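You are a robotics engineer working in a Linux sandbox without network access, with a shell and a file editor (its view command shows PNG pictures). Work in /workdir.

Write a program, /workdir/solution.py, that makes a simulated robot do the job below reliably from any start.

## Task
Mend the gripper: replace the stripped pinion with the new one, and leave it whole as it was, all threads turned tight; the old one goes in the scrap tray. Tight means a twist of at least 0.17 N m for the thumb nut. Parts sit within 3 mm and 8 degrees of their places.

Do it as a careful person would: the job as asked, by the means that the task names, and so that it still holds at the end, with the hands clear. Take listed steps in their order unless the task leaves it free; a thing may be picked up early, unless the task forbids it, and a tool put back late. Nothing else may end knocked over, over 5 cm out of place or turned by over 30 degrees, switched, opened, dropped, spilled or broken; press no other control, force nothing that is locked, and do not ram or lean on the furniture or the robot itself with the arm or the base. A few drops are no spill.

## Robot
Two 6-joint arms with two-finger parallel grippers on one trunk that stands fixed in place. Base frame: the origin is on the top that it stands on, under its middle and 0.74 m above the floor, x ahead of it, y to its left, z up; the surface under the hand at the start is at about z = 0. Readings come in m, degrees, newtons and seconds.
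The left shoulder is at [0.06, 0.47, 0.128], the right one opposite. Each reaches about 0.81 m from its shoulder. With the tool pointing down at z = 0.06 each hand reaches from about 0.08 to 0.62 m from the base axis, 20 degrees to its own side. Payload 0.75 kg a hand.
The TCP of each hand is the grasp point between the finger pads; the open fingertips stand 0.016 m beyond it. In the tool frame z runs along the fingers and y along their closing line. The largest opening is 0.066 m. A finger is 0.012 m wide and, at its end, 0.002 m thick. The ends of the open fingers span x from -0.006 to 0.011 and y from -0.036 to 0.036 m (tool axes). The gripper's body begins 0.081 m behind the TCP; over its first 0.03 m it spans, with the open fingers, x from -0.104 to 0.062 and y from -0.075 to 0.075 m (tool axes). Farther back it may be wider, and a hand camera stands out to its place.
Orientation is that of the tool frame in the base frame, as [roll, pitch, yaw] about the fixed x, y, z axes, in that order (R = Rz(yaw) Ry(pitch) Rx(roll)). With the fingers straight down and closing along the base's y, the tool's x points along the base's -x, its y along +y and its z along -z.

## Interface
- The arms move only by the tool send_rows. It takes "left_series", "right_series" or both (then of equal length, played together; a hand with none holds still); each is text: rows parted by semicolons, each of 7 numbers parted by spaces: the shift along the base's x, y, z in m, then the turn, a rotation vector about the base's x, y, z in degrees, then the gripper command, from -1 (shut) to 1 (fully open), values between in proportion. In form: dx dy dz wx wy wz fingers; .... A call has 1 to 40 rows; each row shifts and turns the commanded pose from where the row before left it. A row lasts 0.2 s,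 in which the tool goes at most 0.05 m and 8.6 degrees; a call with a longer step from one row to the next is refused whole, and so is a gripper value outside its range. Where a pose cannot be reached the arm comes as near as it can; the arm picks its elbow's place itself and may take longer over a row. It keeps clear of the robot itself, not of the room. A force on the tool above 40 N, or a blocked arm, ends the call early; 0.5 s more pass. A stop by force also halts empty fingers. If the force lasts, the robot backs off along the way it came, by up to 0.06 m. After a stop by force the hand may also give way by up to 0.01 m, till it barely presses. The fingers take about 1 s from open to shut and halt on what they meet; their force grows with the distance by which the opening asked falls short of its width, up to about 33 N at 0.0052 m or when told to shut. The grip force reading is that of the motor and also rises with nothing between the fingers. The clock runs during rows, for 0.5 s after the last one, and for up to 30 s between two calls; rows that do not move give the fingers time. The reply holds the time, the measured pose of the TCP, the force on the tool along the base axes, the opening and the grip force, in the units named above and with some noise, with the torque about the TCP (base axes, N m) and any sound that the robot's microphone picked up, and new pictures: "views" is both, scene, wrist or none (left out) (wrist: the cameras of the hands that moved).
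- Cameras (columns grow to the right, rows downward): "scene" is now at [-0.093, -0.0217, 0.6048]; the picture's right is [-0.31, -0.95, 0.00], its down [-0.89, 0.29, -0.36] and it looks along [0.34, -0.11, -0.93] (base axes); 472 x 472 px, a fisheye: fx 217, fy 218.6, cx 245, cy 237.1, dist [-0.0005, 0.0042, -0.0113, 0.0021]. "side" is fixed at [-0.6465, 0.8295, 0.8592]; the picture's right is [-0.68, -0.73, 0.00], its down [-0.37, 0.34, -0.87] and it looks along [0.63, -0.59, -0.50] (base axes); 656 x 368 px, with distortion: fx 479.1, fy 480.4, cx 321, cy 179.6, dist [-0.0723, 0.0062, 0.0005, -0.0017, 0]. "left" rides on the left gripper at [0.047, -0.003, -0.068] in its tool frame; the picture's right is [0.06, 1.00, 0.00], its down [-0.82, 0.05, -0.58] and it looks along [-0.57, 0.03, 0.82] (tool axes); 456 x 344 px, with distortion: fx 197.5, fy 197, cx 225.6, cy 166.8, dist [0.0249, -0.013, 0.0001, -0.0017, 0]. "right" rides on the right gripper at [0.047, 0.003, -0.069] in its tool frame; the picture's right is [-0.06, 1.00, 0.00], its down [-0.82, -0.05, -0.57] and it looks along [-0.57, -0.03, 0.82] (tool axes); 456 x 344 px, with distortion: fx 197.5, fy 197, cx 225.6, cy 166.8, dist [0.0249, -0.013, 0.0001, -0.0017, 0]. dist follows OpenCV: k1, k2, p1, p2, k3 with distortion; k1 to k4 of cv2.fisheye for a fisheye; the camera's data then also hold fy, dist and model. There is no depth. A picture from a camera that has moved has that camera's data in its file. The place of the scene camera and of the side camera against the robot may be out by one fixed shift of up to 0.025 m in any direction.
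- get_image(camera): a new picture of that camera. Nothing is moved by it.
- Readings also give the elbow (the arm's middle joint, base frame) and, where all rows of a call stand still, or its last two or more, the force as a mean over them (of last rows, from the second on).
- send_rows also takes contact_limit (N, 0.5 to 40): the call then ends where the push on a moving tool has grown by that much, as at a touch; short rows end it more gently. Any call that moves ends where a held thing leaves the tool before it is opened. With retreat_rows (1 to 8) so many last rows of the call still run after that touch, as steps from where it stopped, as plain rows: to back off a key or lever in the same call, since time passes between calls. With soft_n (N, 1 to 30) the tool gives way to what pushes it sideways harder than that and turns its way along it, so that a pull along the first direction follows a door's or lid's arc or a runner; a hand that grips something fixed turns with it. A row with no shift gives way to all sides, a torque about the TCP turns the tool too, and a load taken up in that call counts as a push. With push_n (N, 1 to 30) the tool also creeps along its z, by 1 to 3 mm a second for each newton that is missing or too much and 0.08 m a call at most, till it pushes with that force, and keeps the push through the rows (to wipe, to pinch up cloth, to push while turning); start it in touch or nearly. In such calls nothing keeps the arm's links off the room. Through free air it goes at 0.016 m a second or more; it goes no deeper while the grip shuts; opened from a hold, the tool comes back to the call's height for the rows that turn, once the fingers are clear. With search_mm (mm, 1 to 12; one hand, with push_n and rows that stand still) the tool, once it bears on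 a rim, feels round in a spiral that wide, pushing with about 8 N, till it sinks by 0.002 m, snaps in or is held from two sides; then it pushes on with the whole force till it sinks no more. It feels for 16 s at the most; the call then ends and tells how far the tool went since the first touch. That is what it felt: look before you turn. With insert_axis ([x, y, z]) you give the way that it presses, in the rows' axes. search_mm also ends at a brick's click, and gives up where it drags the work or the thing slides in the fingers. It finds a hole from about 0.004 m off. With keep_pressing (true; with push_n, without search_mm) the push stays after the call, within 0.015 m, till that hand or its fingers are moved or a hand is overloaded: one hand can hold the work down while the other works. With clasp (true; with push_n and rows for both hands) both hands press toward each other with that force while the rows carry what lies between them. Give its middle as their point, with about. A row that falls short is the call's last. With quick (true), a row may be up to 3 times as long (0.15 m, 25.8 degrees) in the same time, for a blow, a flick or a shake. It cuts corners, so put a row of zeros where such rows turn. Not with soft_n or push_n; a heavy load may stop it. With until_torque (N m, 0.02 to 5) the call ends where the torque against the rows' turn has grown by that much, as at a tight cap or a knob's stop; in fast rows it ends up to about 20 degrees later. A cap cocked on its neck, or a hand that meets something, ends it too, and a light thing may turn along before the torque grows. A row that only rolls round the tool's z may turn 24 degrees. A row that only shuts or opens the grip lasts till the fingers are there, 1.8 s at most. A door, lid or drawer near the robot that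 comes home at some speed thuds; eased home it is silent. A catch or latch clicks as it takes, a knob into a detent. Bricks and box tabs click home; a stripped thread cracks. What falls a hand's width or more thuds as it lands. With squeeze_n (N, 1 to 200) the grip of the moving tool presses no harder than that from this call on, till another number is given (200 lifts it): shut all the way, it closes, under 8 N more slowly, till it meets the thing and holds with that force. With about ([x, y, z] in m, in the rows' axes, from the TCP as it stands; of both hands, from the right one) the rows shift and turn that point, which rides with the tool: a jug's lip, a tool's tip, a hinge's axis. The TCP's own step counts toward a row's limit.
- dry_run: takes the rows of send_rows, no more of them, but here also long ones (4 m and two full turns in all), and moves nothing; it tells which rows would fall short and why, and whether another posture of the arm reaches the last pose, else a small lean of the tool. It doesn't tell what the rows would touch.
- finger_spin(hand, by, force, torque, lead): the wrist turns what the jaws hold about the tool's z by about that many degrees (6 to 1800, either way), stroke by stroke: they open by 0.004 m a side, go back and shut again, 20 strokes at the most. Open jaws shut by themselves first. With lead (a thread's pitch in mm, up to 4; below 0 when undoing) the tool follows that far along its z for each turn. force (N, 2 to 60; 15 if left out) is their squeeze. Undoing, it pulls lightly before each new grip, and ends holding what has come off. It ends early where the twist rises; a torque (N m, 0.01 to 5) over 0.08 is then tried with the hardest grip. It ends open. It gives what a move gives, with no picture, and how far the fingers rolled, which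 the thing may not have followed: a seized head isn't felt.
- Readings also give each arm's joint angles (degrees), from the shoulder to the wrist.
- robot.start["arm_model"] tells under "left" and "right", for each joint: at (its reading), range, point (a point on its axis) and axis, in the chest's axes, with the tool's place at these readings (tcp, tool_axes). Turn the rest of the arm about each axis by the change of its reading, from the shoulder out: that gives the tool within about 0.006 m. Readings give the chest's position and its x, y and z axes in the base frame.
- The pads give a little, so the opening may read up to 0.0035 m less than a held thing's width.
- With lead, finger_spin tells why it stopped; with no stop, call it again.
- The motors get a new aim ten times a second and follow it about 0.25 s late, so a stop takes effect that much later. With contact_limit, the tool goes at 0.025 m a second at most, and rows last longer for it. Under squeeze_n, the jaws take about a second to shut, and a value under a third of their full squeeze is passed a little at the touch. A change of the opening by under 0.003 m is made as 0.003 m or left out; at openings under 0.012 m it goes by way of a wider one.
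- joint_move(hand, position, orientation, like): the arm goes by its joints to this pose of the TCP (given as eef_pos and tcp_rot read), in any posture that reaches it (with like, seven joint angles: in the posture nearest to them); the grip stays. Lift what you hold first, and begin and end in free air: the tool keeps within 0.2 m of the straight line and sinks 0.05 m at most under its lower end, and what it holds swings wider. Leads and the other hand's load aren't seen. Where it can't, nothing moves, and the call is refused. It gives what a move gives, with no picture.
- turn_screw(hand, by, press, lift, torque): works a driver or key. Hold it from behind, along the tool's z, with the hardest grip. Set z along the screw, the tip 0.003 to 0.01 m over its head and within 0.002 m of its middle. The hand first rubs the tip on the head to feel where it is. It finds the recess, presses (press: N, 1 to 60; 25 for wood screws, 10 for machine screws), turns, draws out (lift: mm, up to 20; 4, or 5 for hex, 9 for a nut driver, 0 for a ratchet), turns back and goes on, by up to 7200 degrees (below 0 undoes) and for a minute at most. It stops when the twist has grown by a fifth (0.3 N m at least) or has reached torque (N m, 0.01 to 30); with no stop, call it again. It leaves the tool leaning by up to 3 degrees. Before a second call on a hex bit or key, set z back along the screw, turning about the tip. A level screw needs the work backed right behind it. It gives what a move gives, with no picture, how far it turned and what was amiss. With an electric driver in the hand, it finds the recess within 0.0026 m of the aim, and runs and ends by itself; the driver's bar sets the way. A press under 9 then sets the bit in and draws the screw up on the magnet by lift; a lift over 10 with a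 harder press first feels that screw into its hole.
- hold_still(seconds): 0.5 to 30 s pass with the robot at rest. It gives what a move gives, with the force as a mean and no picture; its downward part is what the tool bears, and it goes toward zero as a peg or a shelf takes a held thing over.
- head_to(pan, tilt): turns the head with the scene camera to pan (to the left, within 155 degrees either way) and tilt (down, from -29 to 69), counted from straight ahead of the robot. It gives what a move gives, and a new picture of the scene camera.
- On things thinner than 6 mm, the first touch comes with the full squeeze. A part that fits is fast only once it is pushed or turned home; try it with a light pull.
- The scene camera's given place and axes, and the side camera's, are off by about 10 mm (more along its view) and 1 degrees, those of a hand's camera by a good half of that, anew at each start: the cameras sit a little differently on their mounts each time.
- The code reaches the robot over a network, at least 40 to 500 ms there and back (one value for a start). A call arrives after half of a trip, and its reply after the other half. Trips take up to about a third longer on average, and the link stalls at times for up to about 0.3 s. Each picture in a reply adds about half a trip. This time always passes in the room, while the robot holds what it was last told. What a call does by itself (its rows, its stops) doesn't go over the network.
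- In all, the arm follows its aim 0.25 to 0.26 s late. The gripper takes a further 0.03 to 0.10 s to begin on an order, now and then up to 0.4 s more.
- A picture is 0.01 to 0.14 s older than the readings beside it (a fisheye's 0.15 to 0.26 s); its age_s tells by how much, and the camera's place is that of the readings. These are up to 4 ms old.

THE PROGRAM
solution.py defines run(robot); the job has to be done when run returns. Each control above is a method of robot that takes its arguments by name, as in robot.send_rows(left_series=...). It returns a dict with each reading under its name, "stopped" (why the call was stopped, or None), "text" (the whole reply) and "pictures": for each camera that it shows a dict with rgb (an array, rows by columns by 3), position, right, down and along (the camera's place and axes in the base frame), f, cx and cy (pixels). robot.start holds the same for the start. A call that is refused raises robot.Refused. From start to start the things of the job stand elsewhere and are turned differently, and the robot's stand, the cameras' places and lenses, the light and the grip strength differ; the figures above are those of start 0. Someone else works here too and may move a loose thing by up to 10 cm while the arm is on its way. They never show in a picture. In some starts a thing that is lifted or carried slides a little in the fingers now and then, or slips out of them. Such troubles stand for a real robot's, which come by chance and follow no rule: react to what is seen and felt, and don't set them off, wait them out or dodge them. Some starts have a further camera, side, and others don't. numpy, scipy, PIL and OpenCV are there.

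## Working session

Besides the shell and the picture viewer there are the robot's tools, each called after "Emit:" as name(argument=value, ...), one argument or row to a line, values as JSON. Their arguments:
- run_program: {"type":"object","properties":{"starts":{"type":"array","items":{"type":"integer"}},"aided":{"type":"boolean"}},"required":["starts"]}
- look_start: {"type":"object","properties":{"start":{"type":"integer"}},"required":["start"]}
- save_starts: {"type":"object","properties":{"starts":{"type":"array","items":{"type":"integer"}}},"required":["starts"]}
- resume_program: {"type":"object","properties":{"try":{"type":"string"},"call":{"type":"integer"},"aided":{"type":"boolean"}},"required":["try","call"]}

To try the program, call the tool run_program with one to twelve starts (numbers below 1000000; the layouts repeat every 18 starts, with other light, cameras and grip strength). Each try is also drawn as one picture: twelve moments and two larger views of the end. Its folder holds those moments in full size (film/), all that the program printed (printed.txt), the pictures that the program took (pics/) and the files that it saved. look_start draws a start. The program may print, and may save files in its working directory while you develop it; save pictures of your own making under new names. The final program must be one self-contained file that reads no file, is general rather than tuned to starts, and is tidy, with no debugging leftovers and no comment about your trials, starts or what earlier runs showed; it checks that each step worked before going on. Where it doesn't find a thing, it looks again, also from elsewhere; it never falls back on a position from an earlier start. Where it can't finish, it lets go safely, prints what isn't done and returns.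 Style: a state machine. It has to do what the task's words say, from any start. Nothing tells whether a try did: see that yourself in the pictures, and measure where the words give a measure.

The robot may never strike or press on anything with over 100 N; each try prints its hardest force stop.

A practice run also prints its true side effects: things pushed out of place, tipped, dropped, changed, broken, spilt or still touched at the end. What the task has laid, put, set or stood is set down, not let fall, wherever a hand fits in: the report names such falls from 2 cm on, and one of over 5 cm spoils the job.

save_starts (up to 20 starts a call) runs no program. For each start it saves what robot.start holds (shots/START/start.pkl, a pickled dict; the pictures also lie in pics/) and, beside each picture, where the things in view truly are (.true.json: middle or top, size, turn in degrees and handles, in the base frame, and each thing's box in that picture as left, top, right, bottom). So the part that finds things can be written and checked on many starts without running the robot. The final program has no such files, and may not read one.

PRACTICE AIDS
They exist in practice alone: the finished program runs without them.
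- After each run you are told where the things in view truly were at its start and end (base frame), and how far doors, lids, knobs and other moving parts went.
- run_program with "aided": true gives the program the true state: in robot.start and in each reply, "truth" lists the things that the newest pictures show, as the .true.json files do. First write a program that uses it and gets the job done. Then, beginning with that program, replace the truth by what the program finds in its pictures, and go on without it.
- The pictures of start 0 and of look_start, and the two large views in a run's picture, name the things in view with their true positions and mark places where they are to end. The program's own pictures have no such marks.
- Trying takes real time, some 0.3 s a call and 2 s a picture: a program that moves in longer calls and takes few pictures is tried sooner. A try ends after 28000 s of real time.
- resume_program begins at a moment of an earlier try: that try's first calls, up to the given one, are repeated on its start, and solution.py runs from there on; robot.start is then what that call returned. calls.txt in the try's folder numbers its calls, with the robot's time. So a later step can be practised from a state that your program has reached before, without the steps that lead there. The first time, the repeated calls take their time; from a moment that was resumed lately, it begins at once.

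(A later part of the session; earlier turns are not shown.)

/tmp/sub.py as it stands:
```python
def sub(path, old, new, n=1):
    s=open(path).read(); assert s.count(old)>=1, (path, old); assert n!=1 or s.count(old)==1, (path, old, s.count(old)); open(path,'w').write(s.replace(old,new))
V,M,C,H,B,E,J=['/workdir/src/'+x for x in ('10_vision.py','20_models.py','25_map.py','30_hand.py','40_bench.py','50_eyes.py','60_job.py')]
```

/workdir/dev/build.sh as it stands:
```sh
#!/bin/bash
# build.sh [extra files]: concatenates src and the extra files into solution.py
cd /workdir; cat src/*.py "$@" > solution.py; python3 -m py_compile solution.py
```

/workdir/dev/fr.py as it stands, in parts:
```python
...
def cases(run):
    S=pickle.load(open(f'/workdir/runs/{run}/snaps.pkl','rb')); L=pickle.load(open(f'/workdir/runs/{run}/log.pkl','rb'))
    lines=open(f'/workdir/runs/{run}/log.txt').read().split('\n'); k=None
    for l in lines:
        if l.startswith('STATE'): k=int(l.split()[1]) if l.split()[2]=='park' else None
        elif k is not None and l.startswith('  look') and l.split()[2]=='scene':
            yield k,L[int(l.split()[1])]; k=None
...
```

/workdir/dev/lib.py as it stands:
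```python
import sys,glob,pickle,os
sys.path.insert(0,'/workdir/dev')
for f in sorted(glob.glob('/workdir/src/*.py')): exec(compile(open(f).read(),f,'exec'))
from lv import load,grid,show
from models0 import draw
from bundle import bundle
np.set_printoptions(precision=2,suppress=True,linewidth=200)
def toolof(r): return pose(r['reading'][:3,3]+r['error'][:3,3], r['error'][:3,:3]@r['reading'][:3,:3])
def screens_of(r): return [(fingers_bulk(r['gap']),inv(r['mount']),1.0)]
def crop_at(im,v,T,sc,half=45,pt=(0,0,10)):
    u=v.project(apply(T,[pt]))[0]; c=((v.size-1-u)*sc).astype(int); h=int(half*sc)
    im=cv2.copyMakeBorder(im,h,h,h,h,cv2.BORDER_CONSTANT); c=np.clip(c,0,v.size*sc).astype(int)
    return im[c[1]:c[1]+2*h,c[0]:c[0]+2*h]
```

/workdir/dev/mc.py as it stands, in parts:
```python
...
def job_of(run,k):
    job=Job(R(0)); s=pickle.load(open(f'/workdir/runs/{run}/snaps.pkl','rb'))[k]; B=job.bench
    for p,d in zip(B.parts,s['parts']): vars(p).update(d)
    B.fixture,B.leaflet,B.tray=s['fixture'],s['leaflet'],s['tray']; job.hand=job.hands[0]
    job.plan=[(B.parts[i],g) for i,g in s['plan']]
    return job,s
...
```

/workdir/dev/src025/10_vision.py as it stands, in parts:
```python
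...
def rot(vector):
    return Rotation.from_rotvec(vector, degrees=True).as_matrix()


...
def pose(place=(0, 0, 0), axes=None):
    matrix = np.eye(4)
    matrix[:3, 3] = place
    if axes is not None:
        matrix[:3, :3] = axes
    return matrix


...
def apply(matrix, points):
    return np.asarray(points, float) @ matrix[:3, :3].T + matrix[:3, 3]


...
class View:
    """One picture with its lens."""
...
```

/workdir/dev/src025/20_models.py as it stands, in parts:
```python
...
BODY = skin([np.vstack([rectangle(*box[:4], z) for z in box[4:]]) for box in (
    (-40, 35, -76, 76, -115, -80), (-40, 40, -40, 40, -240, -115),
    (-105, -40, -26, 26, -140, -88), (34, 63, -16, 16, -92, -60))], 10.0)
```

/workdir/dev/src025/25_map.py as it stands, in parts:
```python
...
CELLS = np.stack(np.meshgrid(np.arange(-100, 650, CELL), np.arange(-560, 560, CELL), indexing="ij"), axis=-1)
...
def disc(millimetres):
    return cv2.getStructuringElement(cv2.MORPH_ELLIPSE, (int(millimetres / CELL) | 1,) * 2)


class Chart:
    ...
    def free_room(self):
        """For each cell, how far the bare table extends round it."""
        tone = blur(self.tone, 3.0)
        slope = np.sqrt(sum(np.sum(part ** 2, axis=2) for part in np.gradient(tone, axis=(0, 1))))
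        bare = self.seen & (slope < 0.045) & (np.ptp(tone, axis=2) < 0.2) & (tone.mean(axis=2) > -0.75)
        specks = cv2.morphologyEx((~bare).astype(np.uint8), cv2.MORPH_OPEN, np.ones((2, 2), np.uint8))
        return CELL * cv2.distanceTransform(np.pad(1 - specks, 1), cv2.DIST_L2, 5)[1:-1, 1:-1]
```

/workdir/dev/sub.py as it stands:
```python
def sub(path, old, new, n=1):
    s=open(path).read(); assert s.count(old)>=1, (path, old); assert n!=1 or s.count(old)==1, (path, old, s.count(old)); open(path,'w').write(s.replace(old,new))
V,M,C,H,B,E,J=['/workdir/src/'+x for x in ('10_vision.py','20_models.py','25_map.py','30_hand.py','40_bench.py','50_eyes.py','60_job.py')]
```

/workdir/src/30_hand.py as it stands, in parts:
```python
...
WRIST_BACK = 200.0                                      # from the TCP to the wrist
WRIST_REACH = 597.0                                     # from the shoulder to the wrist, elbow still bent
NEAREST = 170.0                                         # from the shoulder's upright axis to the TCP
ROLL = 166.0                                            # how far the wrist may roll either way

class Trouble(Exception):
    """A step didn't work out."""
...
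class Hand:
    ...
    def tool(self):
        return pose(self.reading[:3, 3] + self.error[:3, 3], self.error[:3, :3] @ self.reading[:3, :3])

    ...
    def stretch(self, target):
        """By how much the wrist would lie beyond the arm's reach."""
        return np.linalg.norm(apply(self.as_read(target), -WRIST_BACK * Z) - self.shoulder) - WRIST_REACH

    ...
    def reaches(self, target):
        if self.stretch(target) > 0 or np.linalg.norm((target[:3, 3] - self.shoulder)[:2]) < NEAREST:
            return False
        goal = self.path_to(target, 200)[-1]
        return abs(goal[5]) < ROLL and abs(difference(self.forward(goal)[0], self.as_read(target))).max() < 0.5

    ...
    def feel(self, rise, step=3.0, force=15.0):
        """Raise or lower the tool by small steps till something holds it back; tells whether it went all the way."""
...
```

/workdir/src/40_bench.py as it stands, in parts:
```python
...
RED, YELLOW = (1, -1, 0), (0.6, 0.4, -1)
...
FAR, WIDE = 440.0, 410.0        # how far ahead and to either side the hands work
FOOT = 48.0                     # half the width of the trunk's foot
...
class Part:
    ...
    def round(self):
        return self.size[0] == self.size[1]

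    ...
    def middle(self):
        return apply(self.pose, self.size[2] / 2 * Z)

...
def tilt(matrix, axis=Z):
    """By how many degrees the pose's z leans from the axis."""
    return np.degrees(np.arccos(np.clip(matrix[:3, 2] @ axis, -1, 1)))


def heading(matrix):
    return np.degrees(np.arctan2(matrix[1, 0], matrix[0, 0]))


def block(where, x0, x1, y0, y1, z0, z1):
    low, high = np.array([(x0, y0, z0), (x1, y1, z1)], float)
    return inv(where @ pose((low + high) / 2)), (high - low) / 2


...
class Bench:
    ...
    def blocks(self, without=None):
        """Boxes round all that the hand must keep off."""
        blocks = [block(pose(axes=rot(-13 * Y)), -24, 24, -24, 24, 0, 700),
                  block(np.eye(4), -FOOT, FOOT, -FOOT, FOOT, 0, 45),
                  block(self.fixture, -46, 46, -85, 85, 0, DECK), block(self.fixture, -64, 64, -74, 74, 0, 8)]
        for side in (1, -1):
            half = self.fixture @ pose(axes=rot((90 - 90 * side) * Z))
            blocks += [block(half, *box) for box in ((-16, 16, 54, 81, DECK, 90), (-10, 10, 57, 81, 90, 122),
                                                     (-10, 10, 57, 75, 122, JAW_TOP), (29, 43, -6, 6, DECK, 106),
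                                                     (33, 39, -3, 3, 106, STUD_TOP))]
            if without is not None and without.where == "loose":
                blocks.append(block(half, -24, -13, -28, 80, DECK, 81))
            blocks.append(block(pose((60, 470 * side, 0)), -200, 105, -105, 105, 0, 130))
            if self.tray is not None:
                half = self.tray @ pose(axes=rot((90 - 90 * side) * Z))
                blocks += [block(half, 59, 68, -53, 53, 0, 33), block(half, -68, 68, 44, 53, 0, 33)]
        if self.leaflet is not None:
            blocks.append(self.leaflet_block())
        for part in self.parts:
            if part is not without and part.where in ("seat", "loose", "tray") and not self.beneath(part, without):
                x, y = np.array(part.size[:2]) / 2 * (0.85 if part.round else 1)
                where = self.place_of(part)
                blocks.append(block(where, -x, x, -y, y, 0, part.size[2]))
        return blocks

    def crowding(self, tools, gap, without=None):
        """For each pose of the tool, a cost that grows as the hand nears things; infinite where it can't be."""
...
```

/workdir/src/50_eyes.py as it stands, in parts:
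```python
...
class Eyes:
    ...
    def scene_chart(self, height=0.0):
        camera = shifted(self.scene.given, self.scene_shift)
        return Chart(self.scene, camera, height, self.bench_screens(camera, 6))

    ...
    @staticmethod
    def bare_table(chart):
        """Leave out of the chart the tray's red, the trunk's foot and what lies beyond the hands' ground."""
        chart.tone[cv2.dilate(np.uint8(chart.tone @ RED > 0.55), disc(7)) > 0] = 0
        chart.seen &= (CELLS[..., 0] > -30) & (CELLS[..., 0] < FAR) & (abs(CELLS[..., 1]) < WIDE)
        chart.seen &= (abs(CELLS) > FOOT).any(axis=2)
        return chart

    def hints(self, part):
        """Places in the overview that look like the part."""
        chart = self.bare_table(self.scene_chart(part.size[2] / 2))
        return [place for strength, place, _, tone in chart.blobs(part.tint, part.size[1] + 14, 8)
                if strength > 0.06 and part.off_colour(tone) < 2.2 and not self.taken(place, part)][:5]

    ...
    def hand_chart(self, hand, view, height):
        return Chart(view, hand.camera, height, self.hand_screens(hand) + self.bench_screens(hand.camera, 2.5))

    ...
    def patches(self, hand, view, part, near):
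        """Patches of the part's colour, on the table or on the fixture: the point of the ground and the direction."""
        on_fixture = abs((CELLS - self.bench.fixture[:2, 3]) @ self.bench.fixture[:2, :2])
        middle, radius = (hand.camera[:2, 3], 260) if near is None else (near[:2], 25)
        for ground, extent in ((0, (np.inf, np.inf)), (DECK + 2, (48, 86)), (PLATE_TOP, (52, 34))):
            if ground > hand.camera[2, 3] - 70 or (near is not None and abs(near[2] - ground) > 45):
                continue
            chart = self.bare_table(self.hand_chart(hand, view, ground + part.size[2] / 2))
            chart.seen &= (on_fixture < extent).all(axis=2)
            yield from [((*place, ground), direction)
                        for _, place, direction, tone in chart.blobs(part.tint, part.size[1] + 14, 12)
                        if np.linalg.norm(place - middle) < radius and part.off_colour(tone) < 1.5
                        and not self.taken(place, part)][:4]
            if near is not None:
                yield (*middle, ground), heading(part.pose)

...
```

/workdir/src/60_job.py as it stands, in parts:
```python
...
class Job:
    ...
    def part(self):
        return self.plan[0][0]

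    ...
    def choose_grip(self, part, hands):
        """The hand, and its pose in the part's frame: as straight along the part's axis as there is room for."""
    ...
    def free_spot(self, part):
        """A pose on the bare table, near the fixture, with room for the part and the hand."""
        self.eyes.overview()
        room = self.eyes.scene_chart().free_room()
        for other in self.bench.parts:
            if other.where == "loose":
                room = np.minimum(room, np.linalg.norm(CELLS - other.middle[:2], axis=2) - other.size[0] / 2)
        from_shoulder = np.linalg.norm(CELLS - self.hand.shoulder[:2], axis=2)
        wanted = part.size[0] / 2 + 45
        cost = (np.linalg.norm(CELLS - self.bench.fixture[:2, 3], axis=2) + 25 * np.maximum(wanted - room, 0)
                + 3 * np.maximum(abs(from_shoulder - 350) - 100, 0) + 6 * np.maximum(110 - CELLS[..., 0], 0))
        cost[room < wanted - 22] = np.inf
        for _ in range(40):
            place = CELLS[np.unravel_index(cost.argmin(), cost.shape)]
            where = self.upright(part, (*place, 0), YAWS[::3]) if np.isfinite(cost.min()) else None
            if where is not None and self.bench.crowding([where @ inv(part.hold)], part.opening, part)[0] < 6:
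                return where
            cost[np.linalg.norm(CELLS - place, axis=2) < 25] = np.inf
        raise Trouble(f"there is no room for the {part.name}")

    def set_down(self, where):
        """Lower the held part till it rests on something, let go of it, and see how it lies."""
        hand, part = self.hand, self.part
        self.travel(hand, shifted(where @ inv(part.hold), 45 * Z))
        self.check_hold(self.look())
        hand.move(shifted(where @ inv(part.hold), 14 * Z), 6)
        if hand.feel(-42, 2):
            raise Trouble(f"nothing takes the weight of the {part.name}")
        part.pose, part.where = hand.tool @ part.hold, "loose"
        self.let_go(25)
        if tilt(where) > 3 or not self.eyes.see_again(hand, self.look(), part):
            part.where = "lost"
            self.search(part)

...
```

View /tmp/m.png

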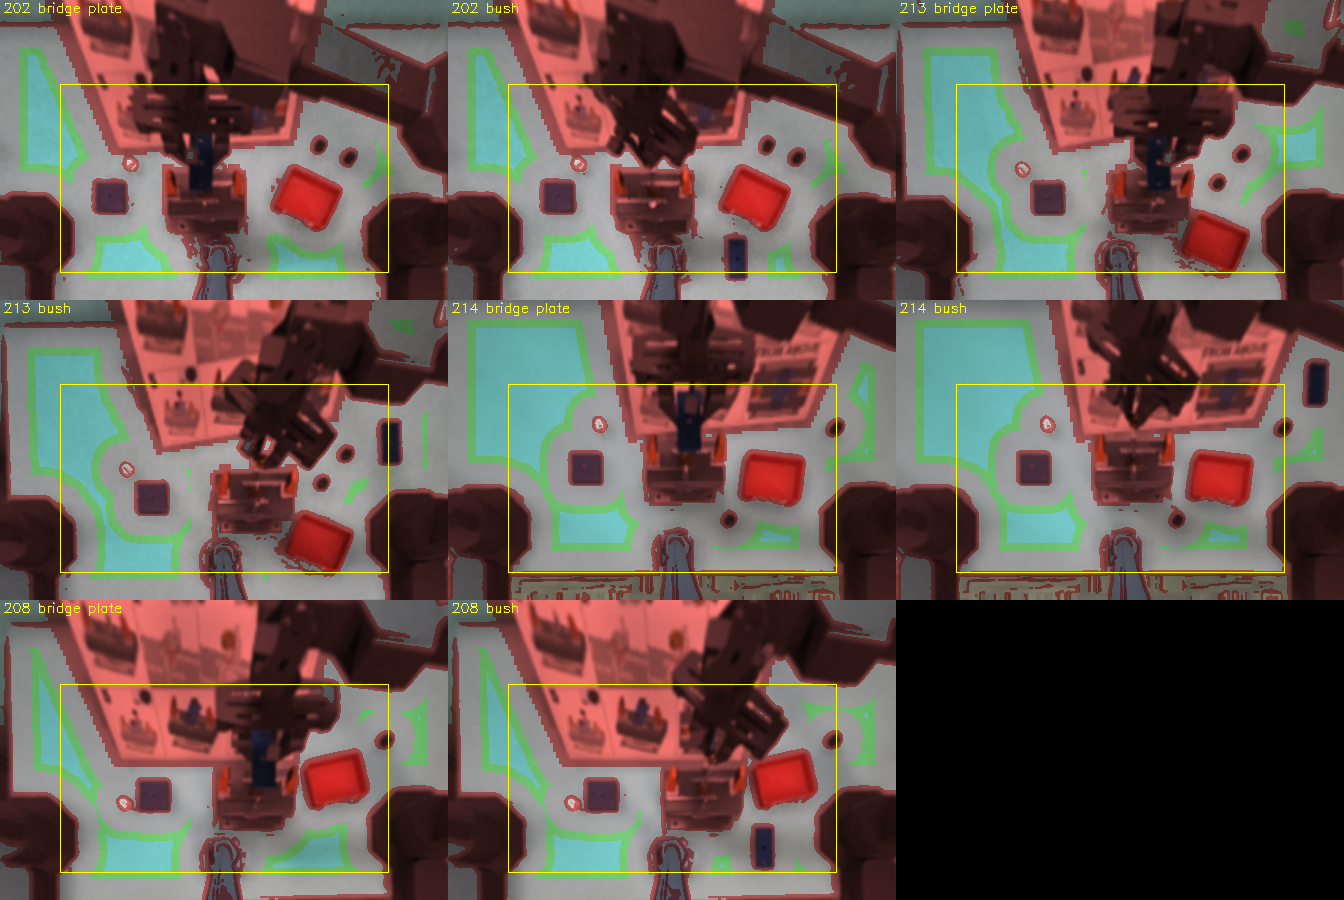

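```bash
cd /workdir; rm -rf dev/src026; cp -r src dev/src026; cat > /tmp/e.py <<'E'
exec(open('/workdir/dev/sub.py').read())
sub(H,'''NEAREST = 170.0                                         # from the shoulder's upright axis to the TCP
''','''TRUNK = np.array([-55.0, 0.0])                          # where the trunk stands at the height of a forearm
''')
sub(H,'''        if self.stretch(target) > 0 or np.linalg.norm((target[:3, 3] - self.shoulder)[:2]) < NEAREST:
            return False
''','''        arm = np.linspace(self.shoulder, apply(target, -WRIST_BACK * Z), 30)
        if self.stretch(target) > 0 or np.linalg.norm(arm[:, :2] - TRUNK, axis=1).min() < 100:
            return False
''')
sub(B,'''            blocks.append(block(pose((60, 470 * side, 0)), -200, 105, -105, 105, 0, 130))
''','''            arm_base = pose((60, 470 * side, 0))
            blocks.append(block(arm_base, -200, 0, -60, 60, 0, 130))
            blocks += [block(arm_base @ pose(axes=rot(yaw * Z)), -100, 100, -42, 42, 0, 300) for yaw in range(0, 180, 45)]
''')
sub(E,'''    def bare_table(chart):
        """Leave out of the chart the tray's red, the trunk's foot and what lies beyond the hands' ground."""
        chart.tone[cv2.dilate(np.uint8(chart.tone @ RED > 0.55), disc(7)) > 0] = 0
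        chart.seen &= (CELLS[..., 0] > -30) & (CELLS[..., 0] < FAR) & (abs(CELLS[..., 1]) < WIDE)
        chart.seen &= (abs(CELLS) > FOOT).any(axis=2)
        return chart
''','''    def bare_table(chart, part):
        """Leave out of the chart the tray's red, the trunk's foot and what lies too far out for the part."""
        chart.tone[cv2.dilate(np.uint8(chart.tone @ RED > 0.55), disc(7)) > 0] = 0
        ground = (CELLS[..., 0] > -30) & (CELLS[..., 0] < FAR) & (abs(CELLS[..., 1]) < WIDE)
        if part.pose is not None:
            ground |= np.linalg.norm(CELLS - part.middle[:2], axis=2) < 140
        chart.seen &= ground & (abs(CELLS) > FOOT).any(axis=2)
        return chart
''')
sub(E,'self.bare_table(self.scene_chart(part.size[2] / 2))','self.bare_table(self.scene_chart(part.size[2] / 2), part)')
sub(E,'self.bare_table(self.hand_chart(hand, view, ground + part.size[2] / 2))','self.bare_table(self.hand_chart(hand, view, ground + part.size[2] / 2), part)')
sub(J,'''        wanted = part.size[0] / 2 + 45
        cost = (np.linalg.norm(CELLS - self.bench.fixture[:2, 3], axis=2) + 25 * np.maximum(wanted - room, 0)
                + 3 * np.maximum(abs(from_shoulder - 350) - 100, 0) + 6 * np.maximum(110 - CELLS[..., 0], 0))
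        cost[room < wanted - 22] = np.inf
''','''        wanted = 0.33 * part.size[0] + 46
        cost = (np.linalg.norm(CELLS - self.bench.fixture[:2, 3], axis=2) + 16 * np.maximum(wanted - room, 0)
                + 3 * np.maximum(abs(from_shoulder - 350) - 100, 0) + 6 * np.maximum(110 - CELLS[..., 0], 0))
        cost[room < wanted - 17] = np.inf
''')
E
python3 /tmp/e.py; cat > dev/fs.py <<'E'
exec(open('/workdir/dev/fr.py').read().split("if __name__=='__main__':\n  ims")[0])
import time
for run in sys.argv[1:]:
    out=[];moved={}
    for k,rec in cases(run):
        job,s=job_of(run,k); job.hand=job.hands[s['hand']]
        def ov(pan=0): job.eyes.scene=View(rec['picture'])
        job.eyes.overview=ov; job.eyes.scene_shift=s['shift']; job.part.width=job.part.neck
        t0=time.time()
        try: w=job.free_spot(job.part); r=job.eyes.scene_chart().free_room()[tuple(((w[:2,3]-(-100,-560))/2.5).astype(int))]; out.append(f"{job.hand.side[0]} {job.part.name[-5:]} {w[:2,3].round()} {heading(w):.0f} r{r:.0f} {time.time()-t0:.0f}s")
        except Trouble as e: out.append(str(e))
    print(run[-12:],' | '.join(out),flush=True)
E
cat > /tmp/g.py <<'E'
exec(open('/workdir/dev/mc.py').read().split("if __name__")[0])
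import time
job,s=job_of('026_start318',58); part=job.part
for p in ((82,333),(60,340),(150,370),(130,350),(180,400),(20,330),(70,240),(90,310)):
    part.pose=pose((*p,0)); t0=time.time()
    try:
        hand,grip=job.choose_grip(part,job.hands); tool=part.pose@grip
        print(p,'r %.0f'%np.hypot(p[0]-60,p[1]-470),hand.side,'z',tool[:3,2],'x',tool[:3,0],'tilt %.0f'%tilt(tool,-Z),'crowd',job.bench.crowding([tool],part.opening,part),'body r %.0f'%np.linalg.norm((apply(tool,BODY)-hand.shoulder)[:,:2],axis=1).min(),'%.1fs'%(time.time()-t0))
    except Trouble as e: print(p,e,'%.1fs'%(time.time()-t0))
E
export OPENBLAS_NUM_THREADS=1; (python3 /tmp/g.py; python3 dev/fs.py 026_start320 020_start208 020_start198) > /tmp/o1 2>&1 & python3 dev/fs.py 021_start{201,202,203,210,212,213,214,215} 2>&1; wait; cat /tmp/o1
```

```text
021_start201 r b nut [ 110. -152.] 90 r54 0s | r b nut [ 222. -178.] 150 r55 0s | r plate [ 148. -270.] 0 r80 0s | r bush [ 308. -175.] 0 r53 0s
021_start202 r b nut [ 278. -232.] 90 r54 0s | r b nut [235. -98.] 0 r45 0s | r plate [  32. -140.] 0 r78 0s | r bush [ 235. -105.] -60 r50 0s
021_start203 r b nut [ 222. -270.] 30 r54 0s | r b nut [ 280. -350.] -30 r54 0s | r plate [  28. -178.] 0 r78 0s | r bush [ 148. -282.] 60 r53 0s
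021_start210 r b nut [ 210. -125.] 60 r55 0s | r b nut [ 248. -192.] 60 r55 0s | r plate [ 240. -295.] 0 r79 0s | r bush [ 362. -332.] -30 r52 0s
021_start212 r b nut [ 190. -248.] 30 r55 0s | r b nut [ 255. -310.] 90 r54 0s | r plate [ 305. -418.] 0 r79 0s | r bush [ 345. -302.] -120 r54 0s
021_start213 r b nut [ 178. -240.] 60 r55 0s | r b nut [ 252. -298.] 90 r54 0s | r plate [ 302. -402.] 0 r80 0s | r bush [ 190. -320.] 60 r53 0s
021_start214 r b nut [ 100. -142.] 60 r54 0s | r b nut [ 298. -392.] 60 r55 0s | r plate [ 415. -475.] 0 r80 0s | r bush [  92. -218.] 30 r53 0s
021_start215 r b nut [ 110. -108.] 90 r55 1s | r b nut [ 245. -122.] -120 r54 0s | r plate [ 340. -265.] 0 r79 0s | r bush [ 308. -118.] 0 r53 0s | l inion [135. 182.] 90 r57 0s
(82, 333) no hand can get at the new pinion 0.2s
(60, 340) no hand can get at the new pinion 0.2s
(150, 370) no hand can get at the new pinion 0.1s
(130, 350) no hand can get at the new pinion 0.2s
(180, 400) no hand can get at the new pinion 0.2s
(20, 330) no hand can get at the new pinion 0.1s
(70, 240) r 230 left z [ 0.  0. -1.] x [-1.  0. -0.] tilt 0 crowd [0.] body r 154 0.1s
(90, 310) r 163 left z [ 0. -0. -1.] x [-0.64  0.77 -0.  ] tilt 0 crowd [40.6] body r 103 0.2s
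026_start320 r b nut [ 188. -250.] -90 r55 0s | r b nut [ 255. -305.] 90 r54 0s | r plate [ 305. -412.] 0 r78 0s | r plate [ 502. -385.] 0 r63 0s | l plate [372. 385.] -180 r80 0s | r bush [ 342. -310.] -120 r54 0s | r b nut [ 185. -257.] 51 r55 0s | r b nut [ 187. -252.] -125 r58 0s | r b nut [ 189. -255.] -125 r58 0s | r b nut [ 181. -251.] 152 r54 0s
020_start208 r b nut [ 322. -268.] 0 r55 0s | r b nut [ 285. -398.] 60 r54 0s | r plate [ 355. -488.] 0 r73 0s | r bush [ 348. -345.] 30 r53 0s
020_start198 r b nut [ 225. -235.] 90 r55 0s | r b nut [ 258. -310.] 60 r54 0s | r plate [ 300. -410.] 0 r79 0s | r bush [ 192. -292.] 30 r53 0s
```

```bash
cd /workdir; sed -i "s/part=job.part$/part=job.part; part.where='loose'/" /tmp/g.py; OPENBLAS_NUM_THREADS=1 python3 /tmp/g.py
```

```text
(82, 333) r 139 left z [-0.    0.5  -0.87] x [-0.    0.87  0.5 ] tilt 30 crowd [1.6] body r 120 1.6s
(60, 340) r 130 left z [-0.32  0.56 -0.77] x [-0.38  0.66  0.64] tilt 40 crowd [0.3] body r 122 1.6s
(150, 370) r 135 left z [-0.38  0.32 -0.87] x [-0.66  0.56  0.5 ] tilt 30 crowd [3.18] body r 116 1.6s
(130, 350) r 139 left z [-0.6   0.22 -0.77] x [-0.72  0.26  0.64] tilt 40 crowd [0.] body r 129 1.6s
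(180, 400) r 139 left z [-0.64  0.   -0.77] x [-0.77  0.    0.64] tilt 40 crowd [0.1] body r 131 1.5s
(20, 330) r 146 left z [-0.    0.5  -0.87] x [-0.    0.87  0.5 ] tilt 30 crowd [0.07] body r 126 1.6s
(70, 240) r 230 left z [ 0.  0. -1.] x [-1.  0. -0.] tilt 0 crowd [0.] body r 154 0.1s
(90, 310) r 163 left z [-0.26  0.22 -0.94] x [-0.72  0.6   0.34] tilt 20 crowd [0.] body r 128 1.5s
```

```bash
cd /workdir; grep -c "would meet" runs/026_start318/log.txt; grep -h "would meet\|out of reach" runs/02[0156]*/log.txt | cut -c1-140 | sort | uniq -c | sort -rn | head; cat > /tmp/e.py <<'E'
exec(open('/workdir/dev/sub.py').read())
sub(B,'''            arm_base = pose((60, 470 * side, 0))
            blocks.append(block(arm_base, -200, 0, -60, 60, 0, 130))
            blocks += [block(arm_base @ pose(axes=rot(yaw * Z)), -100, 100, -42, 42, 0, 300) for yaw in range(0, 180, 45)]
''','''            arm_base = [pose((60, 470 * side, 0), rot(yaw * Z)) for yaw in range(0, 180, 45)]     # an octagon
            blocks += [block(where, -100, 100, -42, 42, 0, 175) for where in arm_base]
            blocks.append(block(arm_base[0], -200, 0, -60, 60, 0, 130))
''')
E
python3 /tmp/e.py; OPENBLAS_NUM_THREADS=1 python3 /tmp/g.py; awk 'length>120' src/*.py; dev/build.sh dev/log.py
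```

```text
1
     11       TEXT left hand out of reach, approached as far as the arm can: row 1 (row 1: the arm would meet the robot's body; short by 0.002 m and
      7       TEXT left hand out of reach, approached as far as the arm can: row 1 (row 1: the arm would meet the robot's body; short by 0.004 m and
      7       TEXT left hand out of reach, approached as far as the arm can: row 1 (row 1: the arm would meet the robot's body; short by 0.001 m and
      4       TEXT right hand out of reach, approached as far as the arm can: row 1 (row 1: the arm would meet the robot's body; short by 0.01 m and
      3       TEXT right hand out of reach, approached as far as the arm can: row 1 (row 1: the arm would meet the robot's body; short by 0.004 m an
      2       TEXT right hand out of reach, approached as far as the arm can: row 3 (row 3: the arm would meet the robot's body; short by 0.012 m an
      2       TEXT right hand out of reach, approached as far as the arm can: row 1 (row 1: the arm would meet the robot's body; short by 0.008 m an
      2       TEXT right hand out of reach, approached as far as the arm can: row 1 (row 1: the arm would meet the robot's body; short by 0.007 m an
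      2       TEXT right hand out of reach, approached as far as the arm can: row 1 (row 1: the arm would meet the robot's body; short by 0.006 m an
      2       TEXT right hand out of reach, approached as far as the arm can: row 1 (row 1: the arm would meet the robot's body; short by 0.005 m an
(82, 333) r 139 left z [-0.    0.5  -0.87] x [-0.    0.87  0.5 ] tilt 30 crowd [1.6] body r 120 1.6s
(60, 340) r 130 left z [-0.32  0.56 -0.77] x [-0.38  0.66  0.64] tilt 40 crowd [0.3] body r 122 1.7s
(150, 370) r 135 left z [-0.38  0.32 -0.87] x [-0.66  0.56  0.5 ] tilt 30 crowd [3.18] body r 116 1.6s
(130, 350) r 139 left z [-0.6   0.22 -0.77] x [-0.72  0.26  0.64] tilt 40 crowd [0.] body r 129 1.6s
(180, 400) r 139 left z [-0.64  0.   -0.77] x [-0.77  0.    0.64] tilt 40 crowd [0.1] body r 131 1.5s
(20, 330) r 146 left z [-0.    0.5  -0.87] x [-0.    0.87  0.5 ] tilt 30 crowd [0.07] body r 126 1.5s
(70, 240) r 230 left z [ 0.  0. -1.] x [-1.  0. -0.] tilt 0 crowd [0.] body r 154 0.1s
(90, 310) r 163 left z [-0.26  0.22 -0.94] x [-0.72  0.6   0.34] tilt 20 crowd [0.] body r 128 1.5s
```

```bash
cd /workdir; for f in $(grep -l "would meet\|out of reach" runs/02[0156]*/log.txt); do echo $f $(grep -c "would meet\|out of reach" $f); grep -B1 -m2 "would meet\|out of reach" $f | grep -v TEXT | cut -c1-110; awk '/^STATE/{s=$0} /out of reach/{print s}' $f | uniq | head -3; done
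```

```text
runs/025_start304/log.txt 4
    t 1193.5 l p [ 39.1  11.4 204.1] r [-0.2  0.1  0.1] gap 65.9 gf 0.1 F [2.7, 17.4, -7.6] tw -0.06 q5 95.3 
--
    t 1195.6 l p [ 39.   10.6 204.6] r [-0.3  0.1  0.1] gap 65.9 gf 0.0 F [1.5, 13.7, -3.4] tw -0.06 q5 95.3 
STATE 14 pick_up near thumb nut loose t 714.0 calls 327
STATE 20 pick_up near thumb nut loose t 2155.9 calls 1007
runs/025_start309/log.txt 51
    t 737.5 l p [ 68.3 -11.7  57.2] r [ -21.1  -52.7 -136.7] gap 39.1 gf 0.1 F [1.3, -0.7, 1.9] tw 0.05 q5 -10
--
    t 740.2 l p [ 68.5 -14.7  59.3] r [ -30.5  -42.8 -109.9] gap 39.1 gf 0.1 F [3.0, -7.7, -0.2] tw -0.07 q5 -
STATE 14 pick_up near thumb nut loose t 659.1 calls 343
STATE 15 recover near thumb nut loose t 756.8 calls 408
STATE 17 pick_up near thumb nut loose t 766.1 calls 414
runs/026_start312/log.txt 18
    t 4498.5 r p [101.2 -22.5  27.1] r [  12.     6.4 -142.4] gap 53.9 gf 0.0 F [0.7, -1.3, 6.4] tw -0.07 q5 -
--
    t 4501.3 r p [100.  -18.1  28. ] r [  13.1    7.4 -141.9] gap 53.7 gf 0.1 F [1.9, -14.0, 5.2] tw -0.05 q5 
STATE 75 pick_up bridge plate seat t 4418.8 calls 2032
STATE 78 pick_up bridge plate seat t 4534.5 calls 2093
runs/026_start315/log.txt 3
    t 1130.6 r p [ 42.1 -54.1  96.5] r [-0.   0.1 -0.1] gap 65.9 gf 0.1 F [1.1, 3.7, 7.0] tw 0.03 q5 91.2 
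--
    t 1258.2 r p [ 42.3 -52.   97.8] r [ 0.1  0.  -0.2] gap 65.9 gf 0.2 F [0.2, 3.2, 7.5] tw 0.04 q5 91.2 
STATE 33 pick_up bush loose t 1000.4 calls 482
STATE 36 pick_up bush loose t 1142.2 calls 563
STATE 42 pick_up bush loose t 1650.5 calls 853
runs/026_start318/log.txt 1
    t 1133.0 r p [ 60.8 -67.1  28. ] r [ 18.2 -32.9  90.2] gap 39.0 gf 0.1 F [2.9, -2.8, -8.2] tw -0.01 q5 55.
STATE 14 pick_up near thumb nut loose t 1068.4 calls 424
runs/026_start320/log.txt 6
    t 790.4 r p [ 32.4 148.8  72.1] r [ 11.  -18.2  59. ] gap 39.1 gf 33.0 F [3.1, -31.5, -3.6] tw 0.00 q5 36.
--
    t 792.9 r p [ 33.7 149.6  69.8] r [ 11.  -18.3  58.9] gap 39.1 gf 33.0 F [0.3, 15.5, 5.9] tw -0.03 q5 36.5
STATE 21 park bridge plate loose t 767.6 calls 376
```

```bash
cd /workdir; cat > /tmp/e.py <<'E'
exec(open('/workdir/dev/sub.py').read())
sub(J,'''        if hand.feel(-42, 2):
            raise Trouble(f"nothing takes the weight of the {part.name}")
''','''        if hand.feel(-42, 2):
            raise Trouble(f"nothing takes the weight of the {part.name}")
        if (hand.tool @ part.hold)[2, 3] > where[2, 3] + 18:
            raise Trouble(f"something is in the way of the {part.name}")
''')
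E
python3 /tmp/e.py; dev/build.sh dev/log.py
```

```text
(no output)
```

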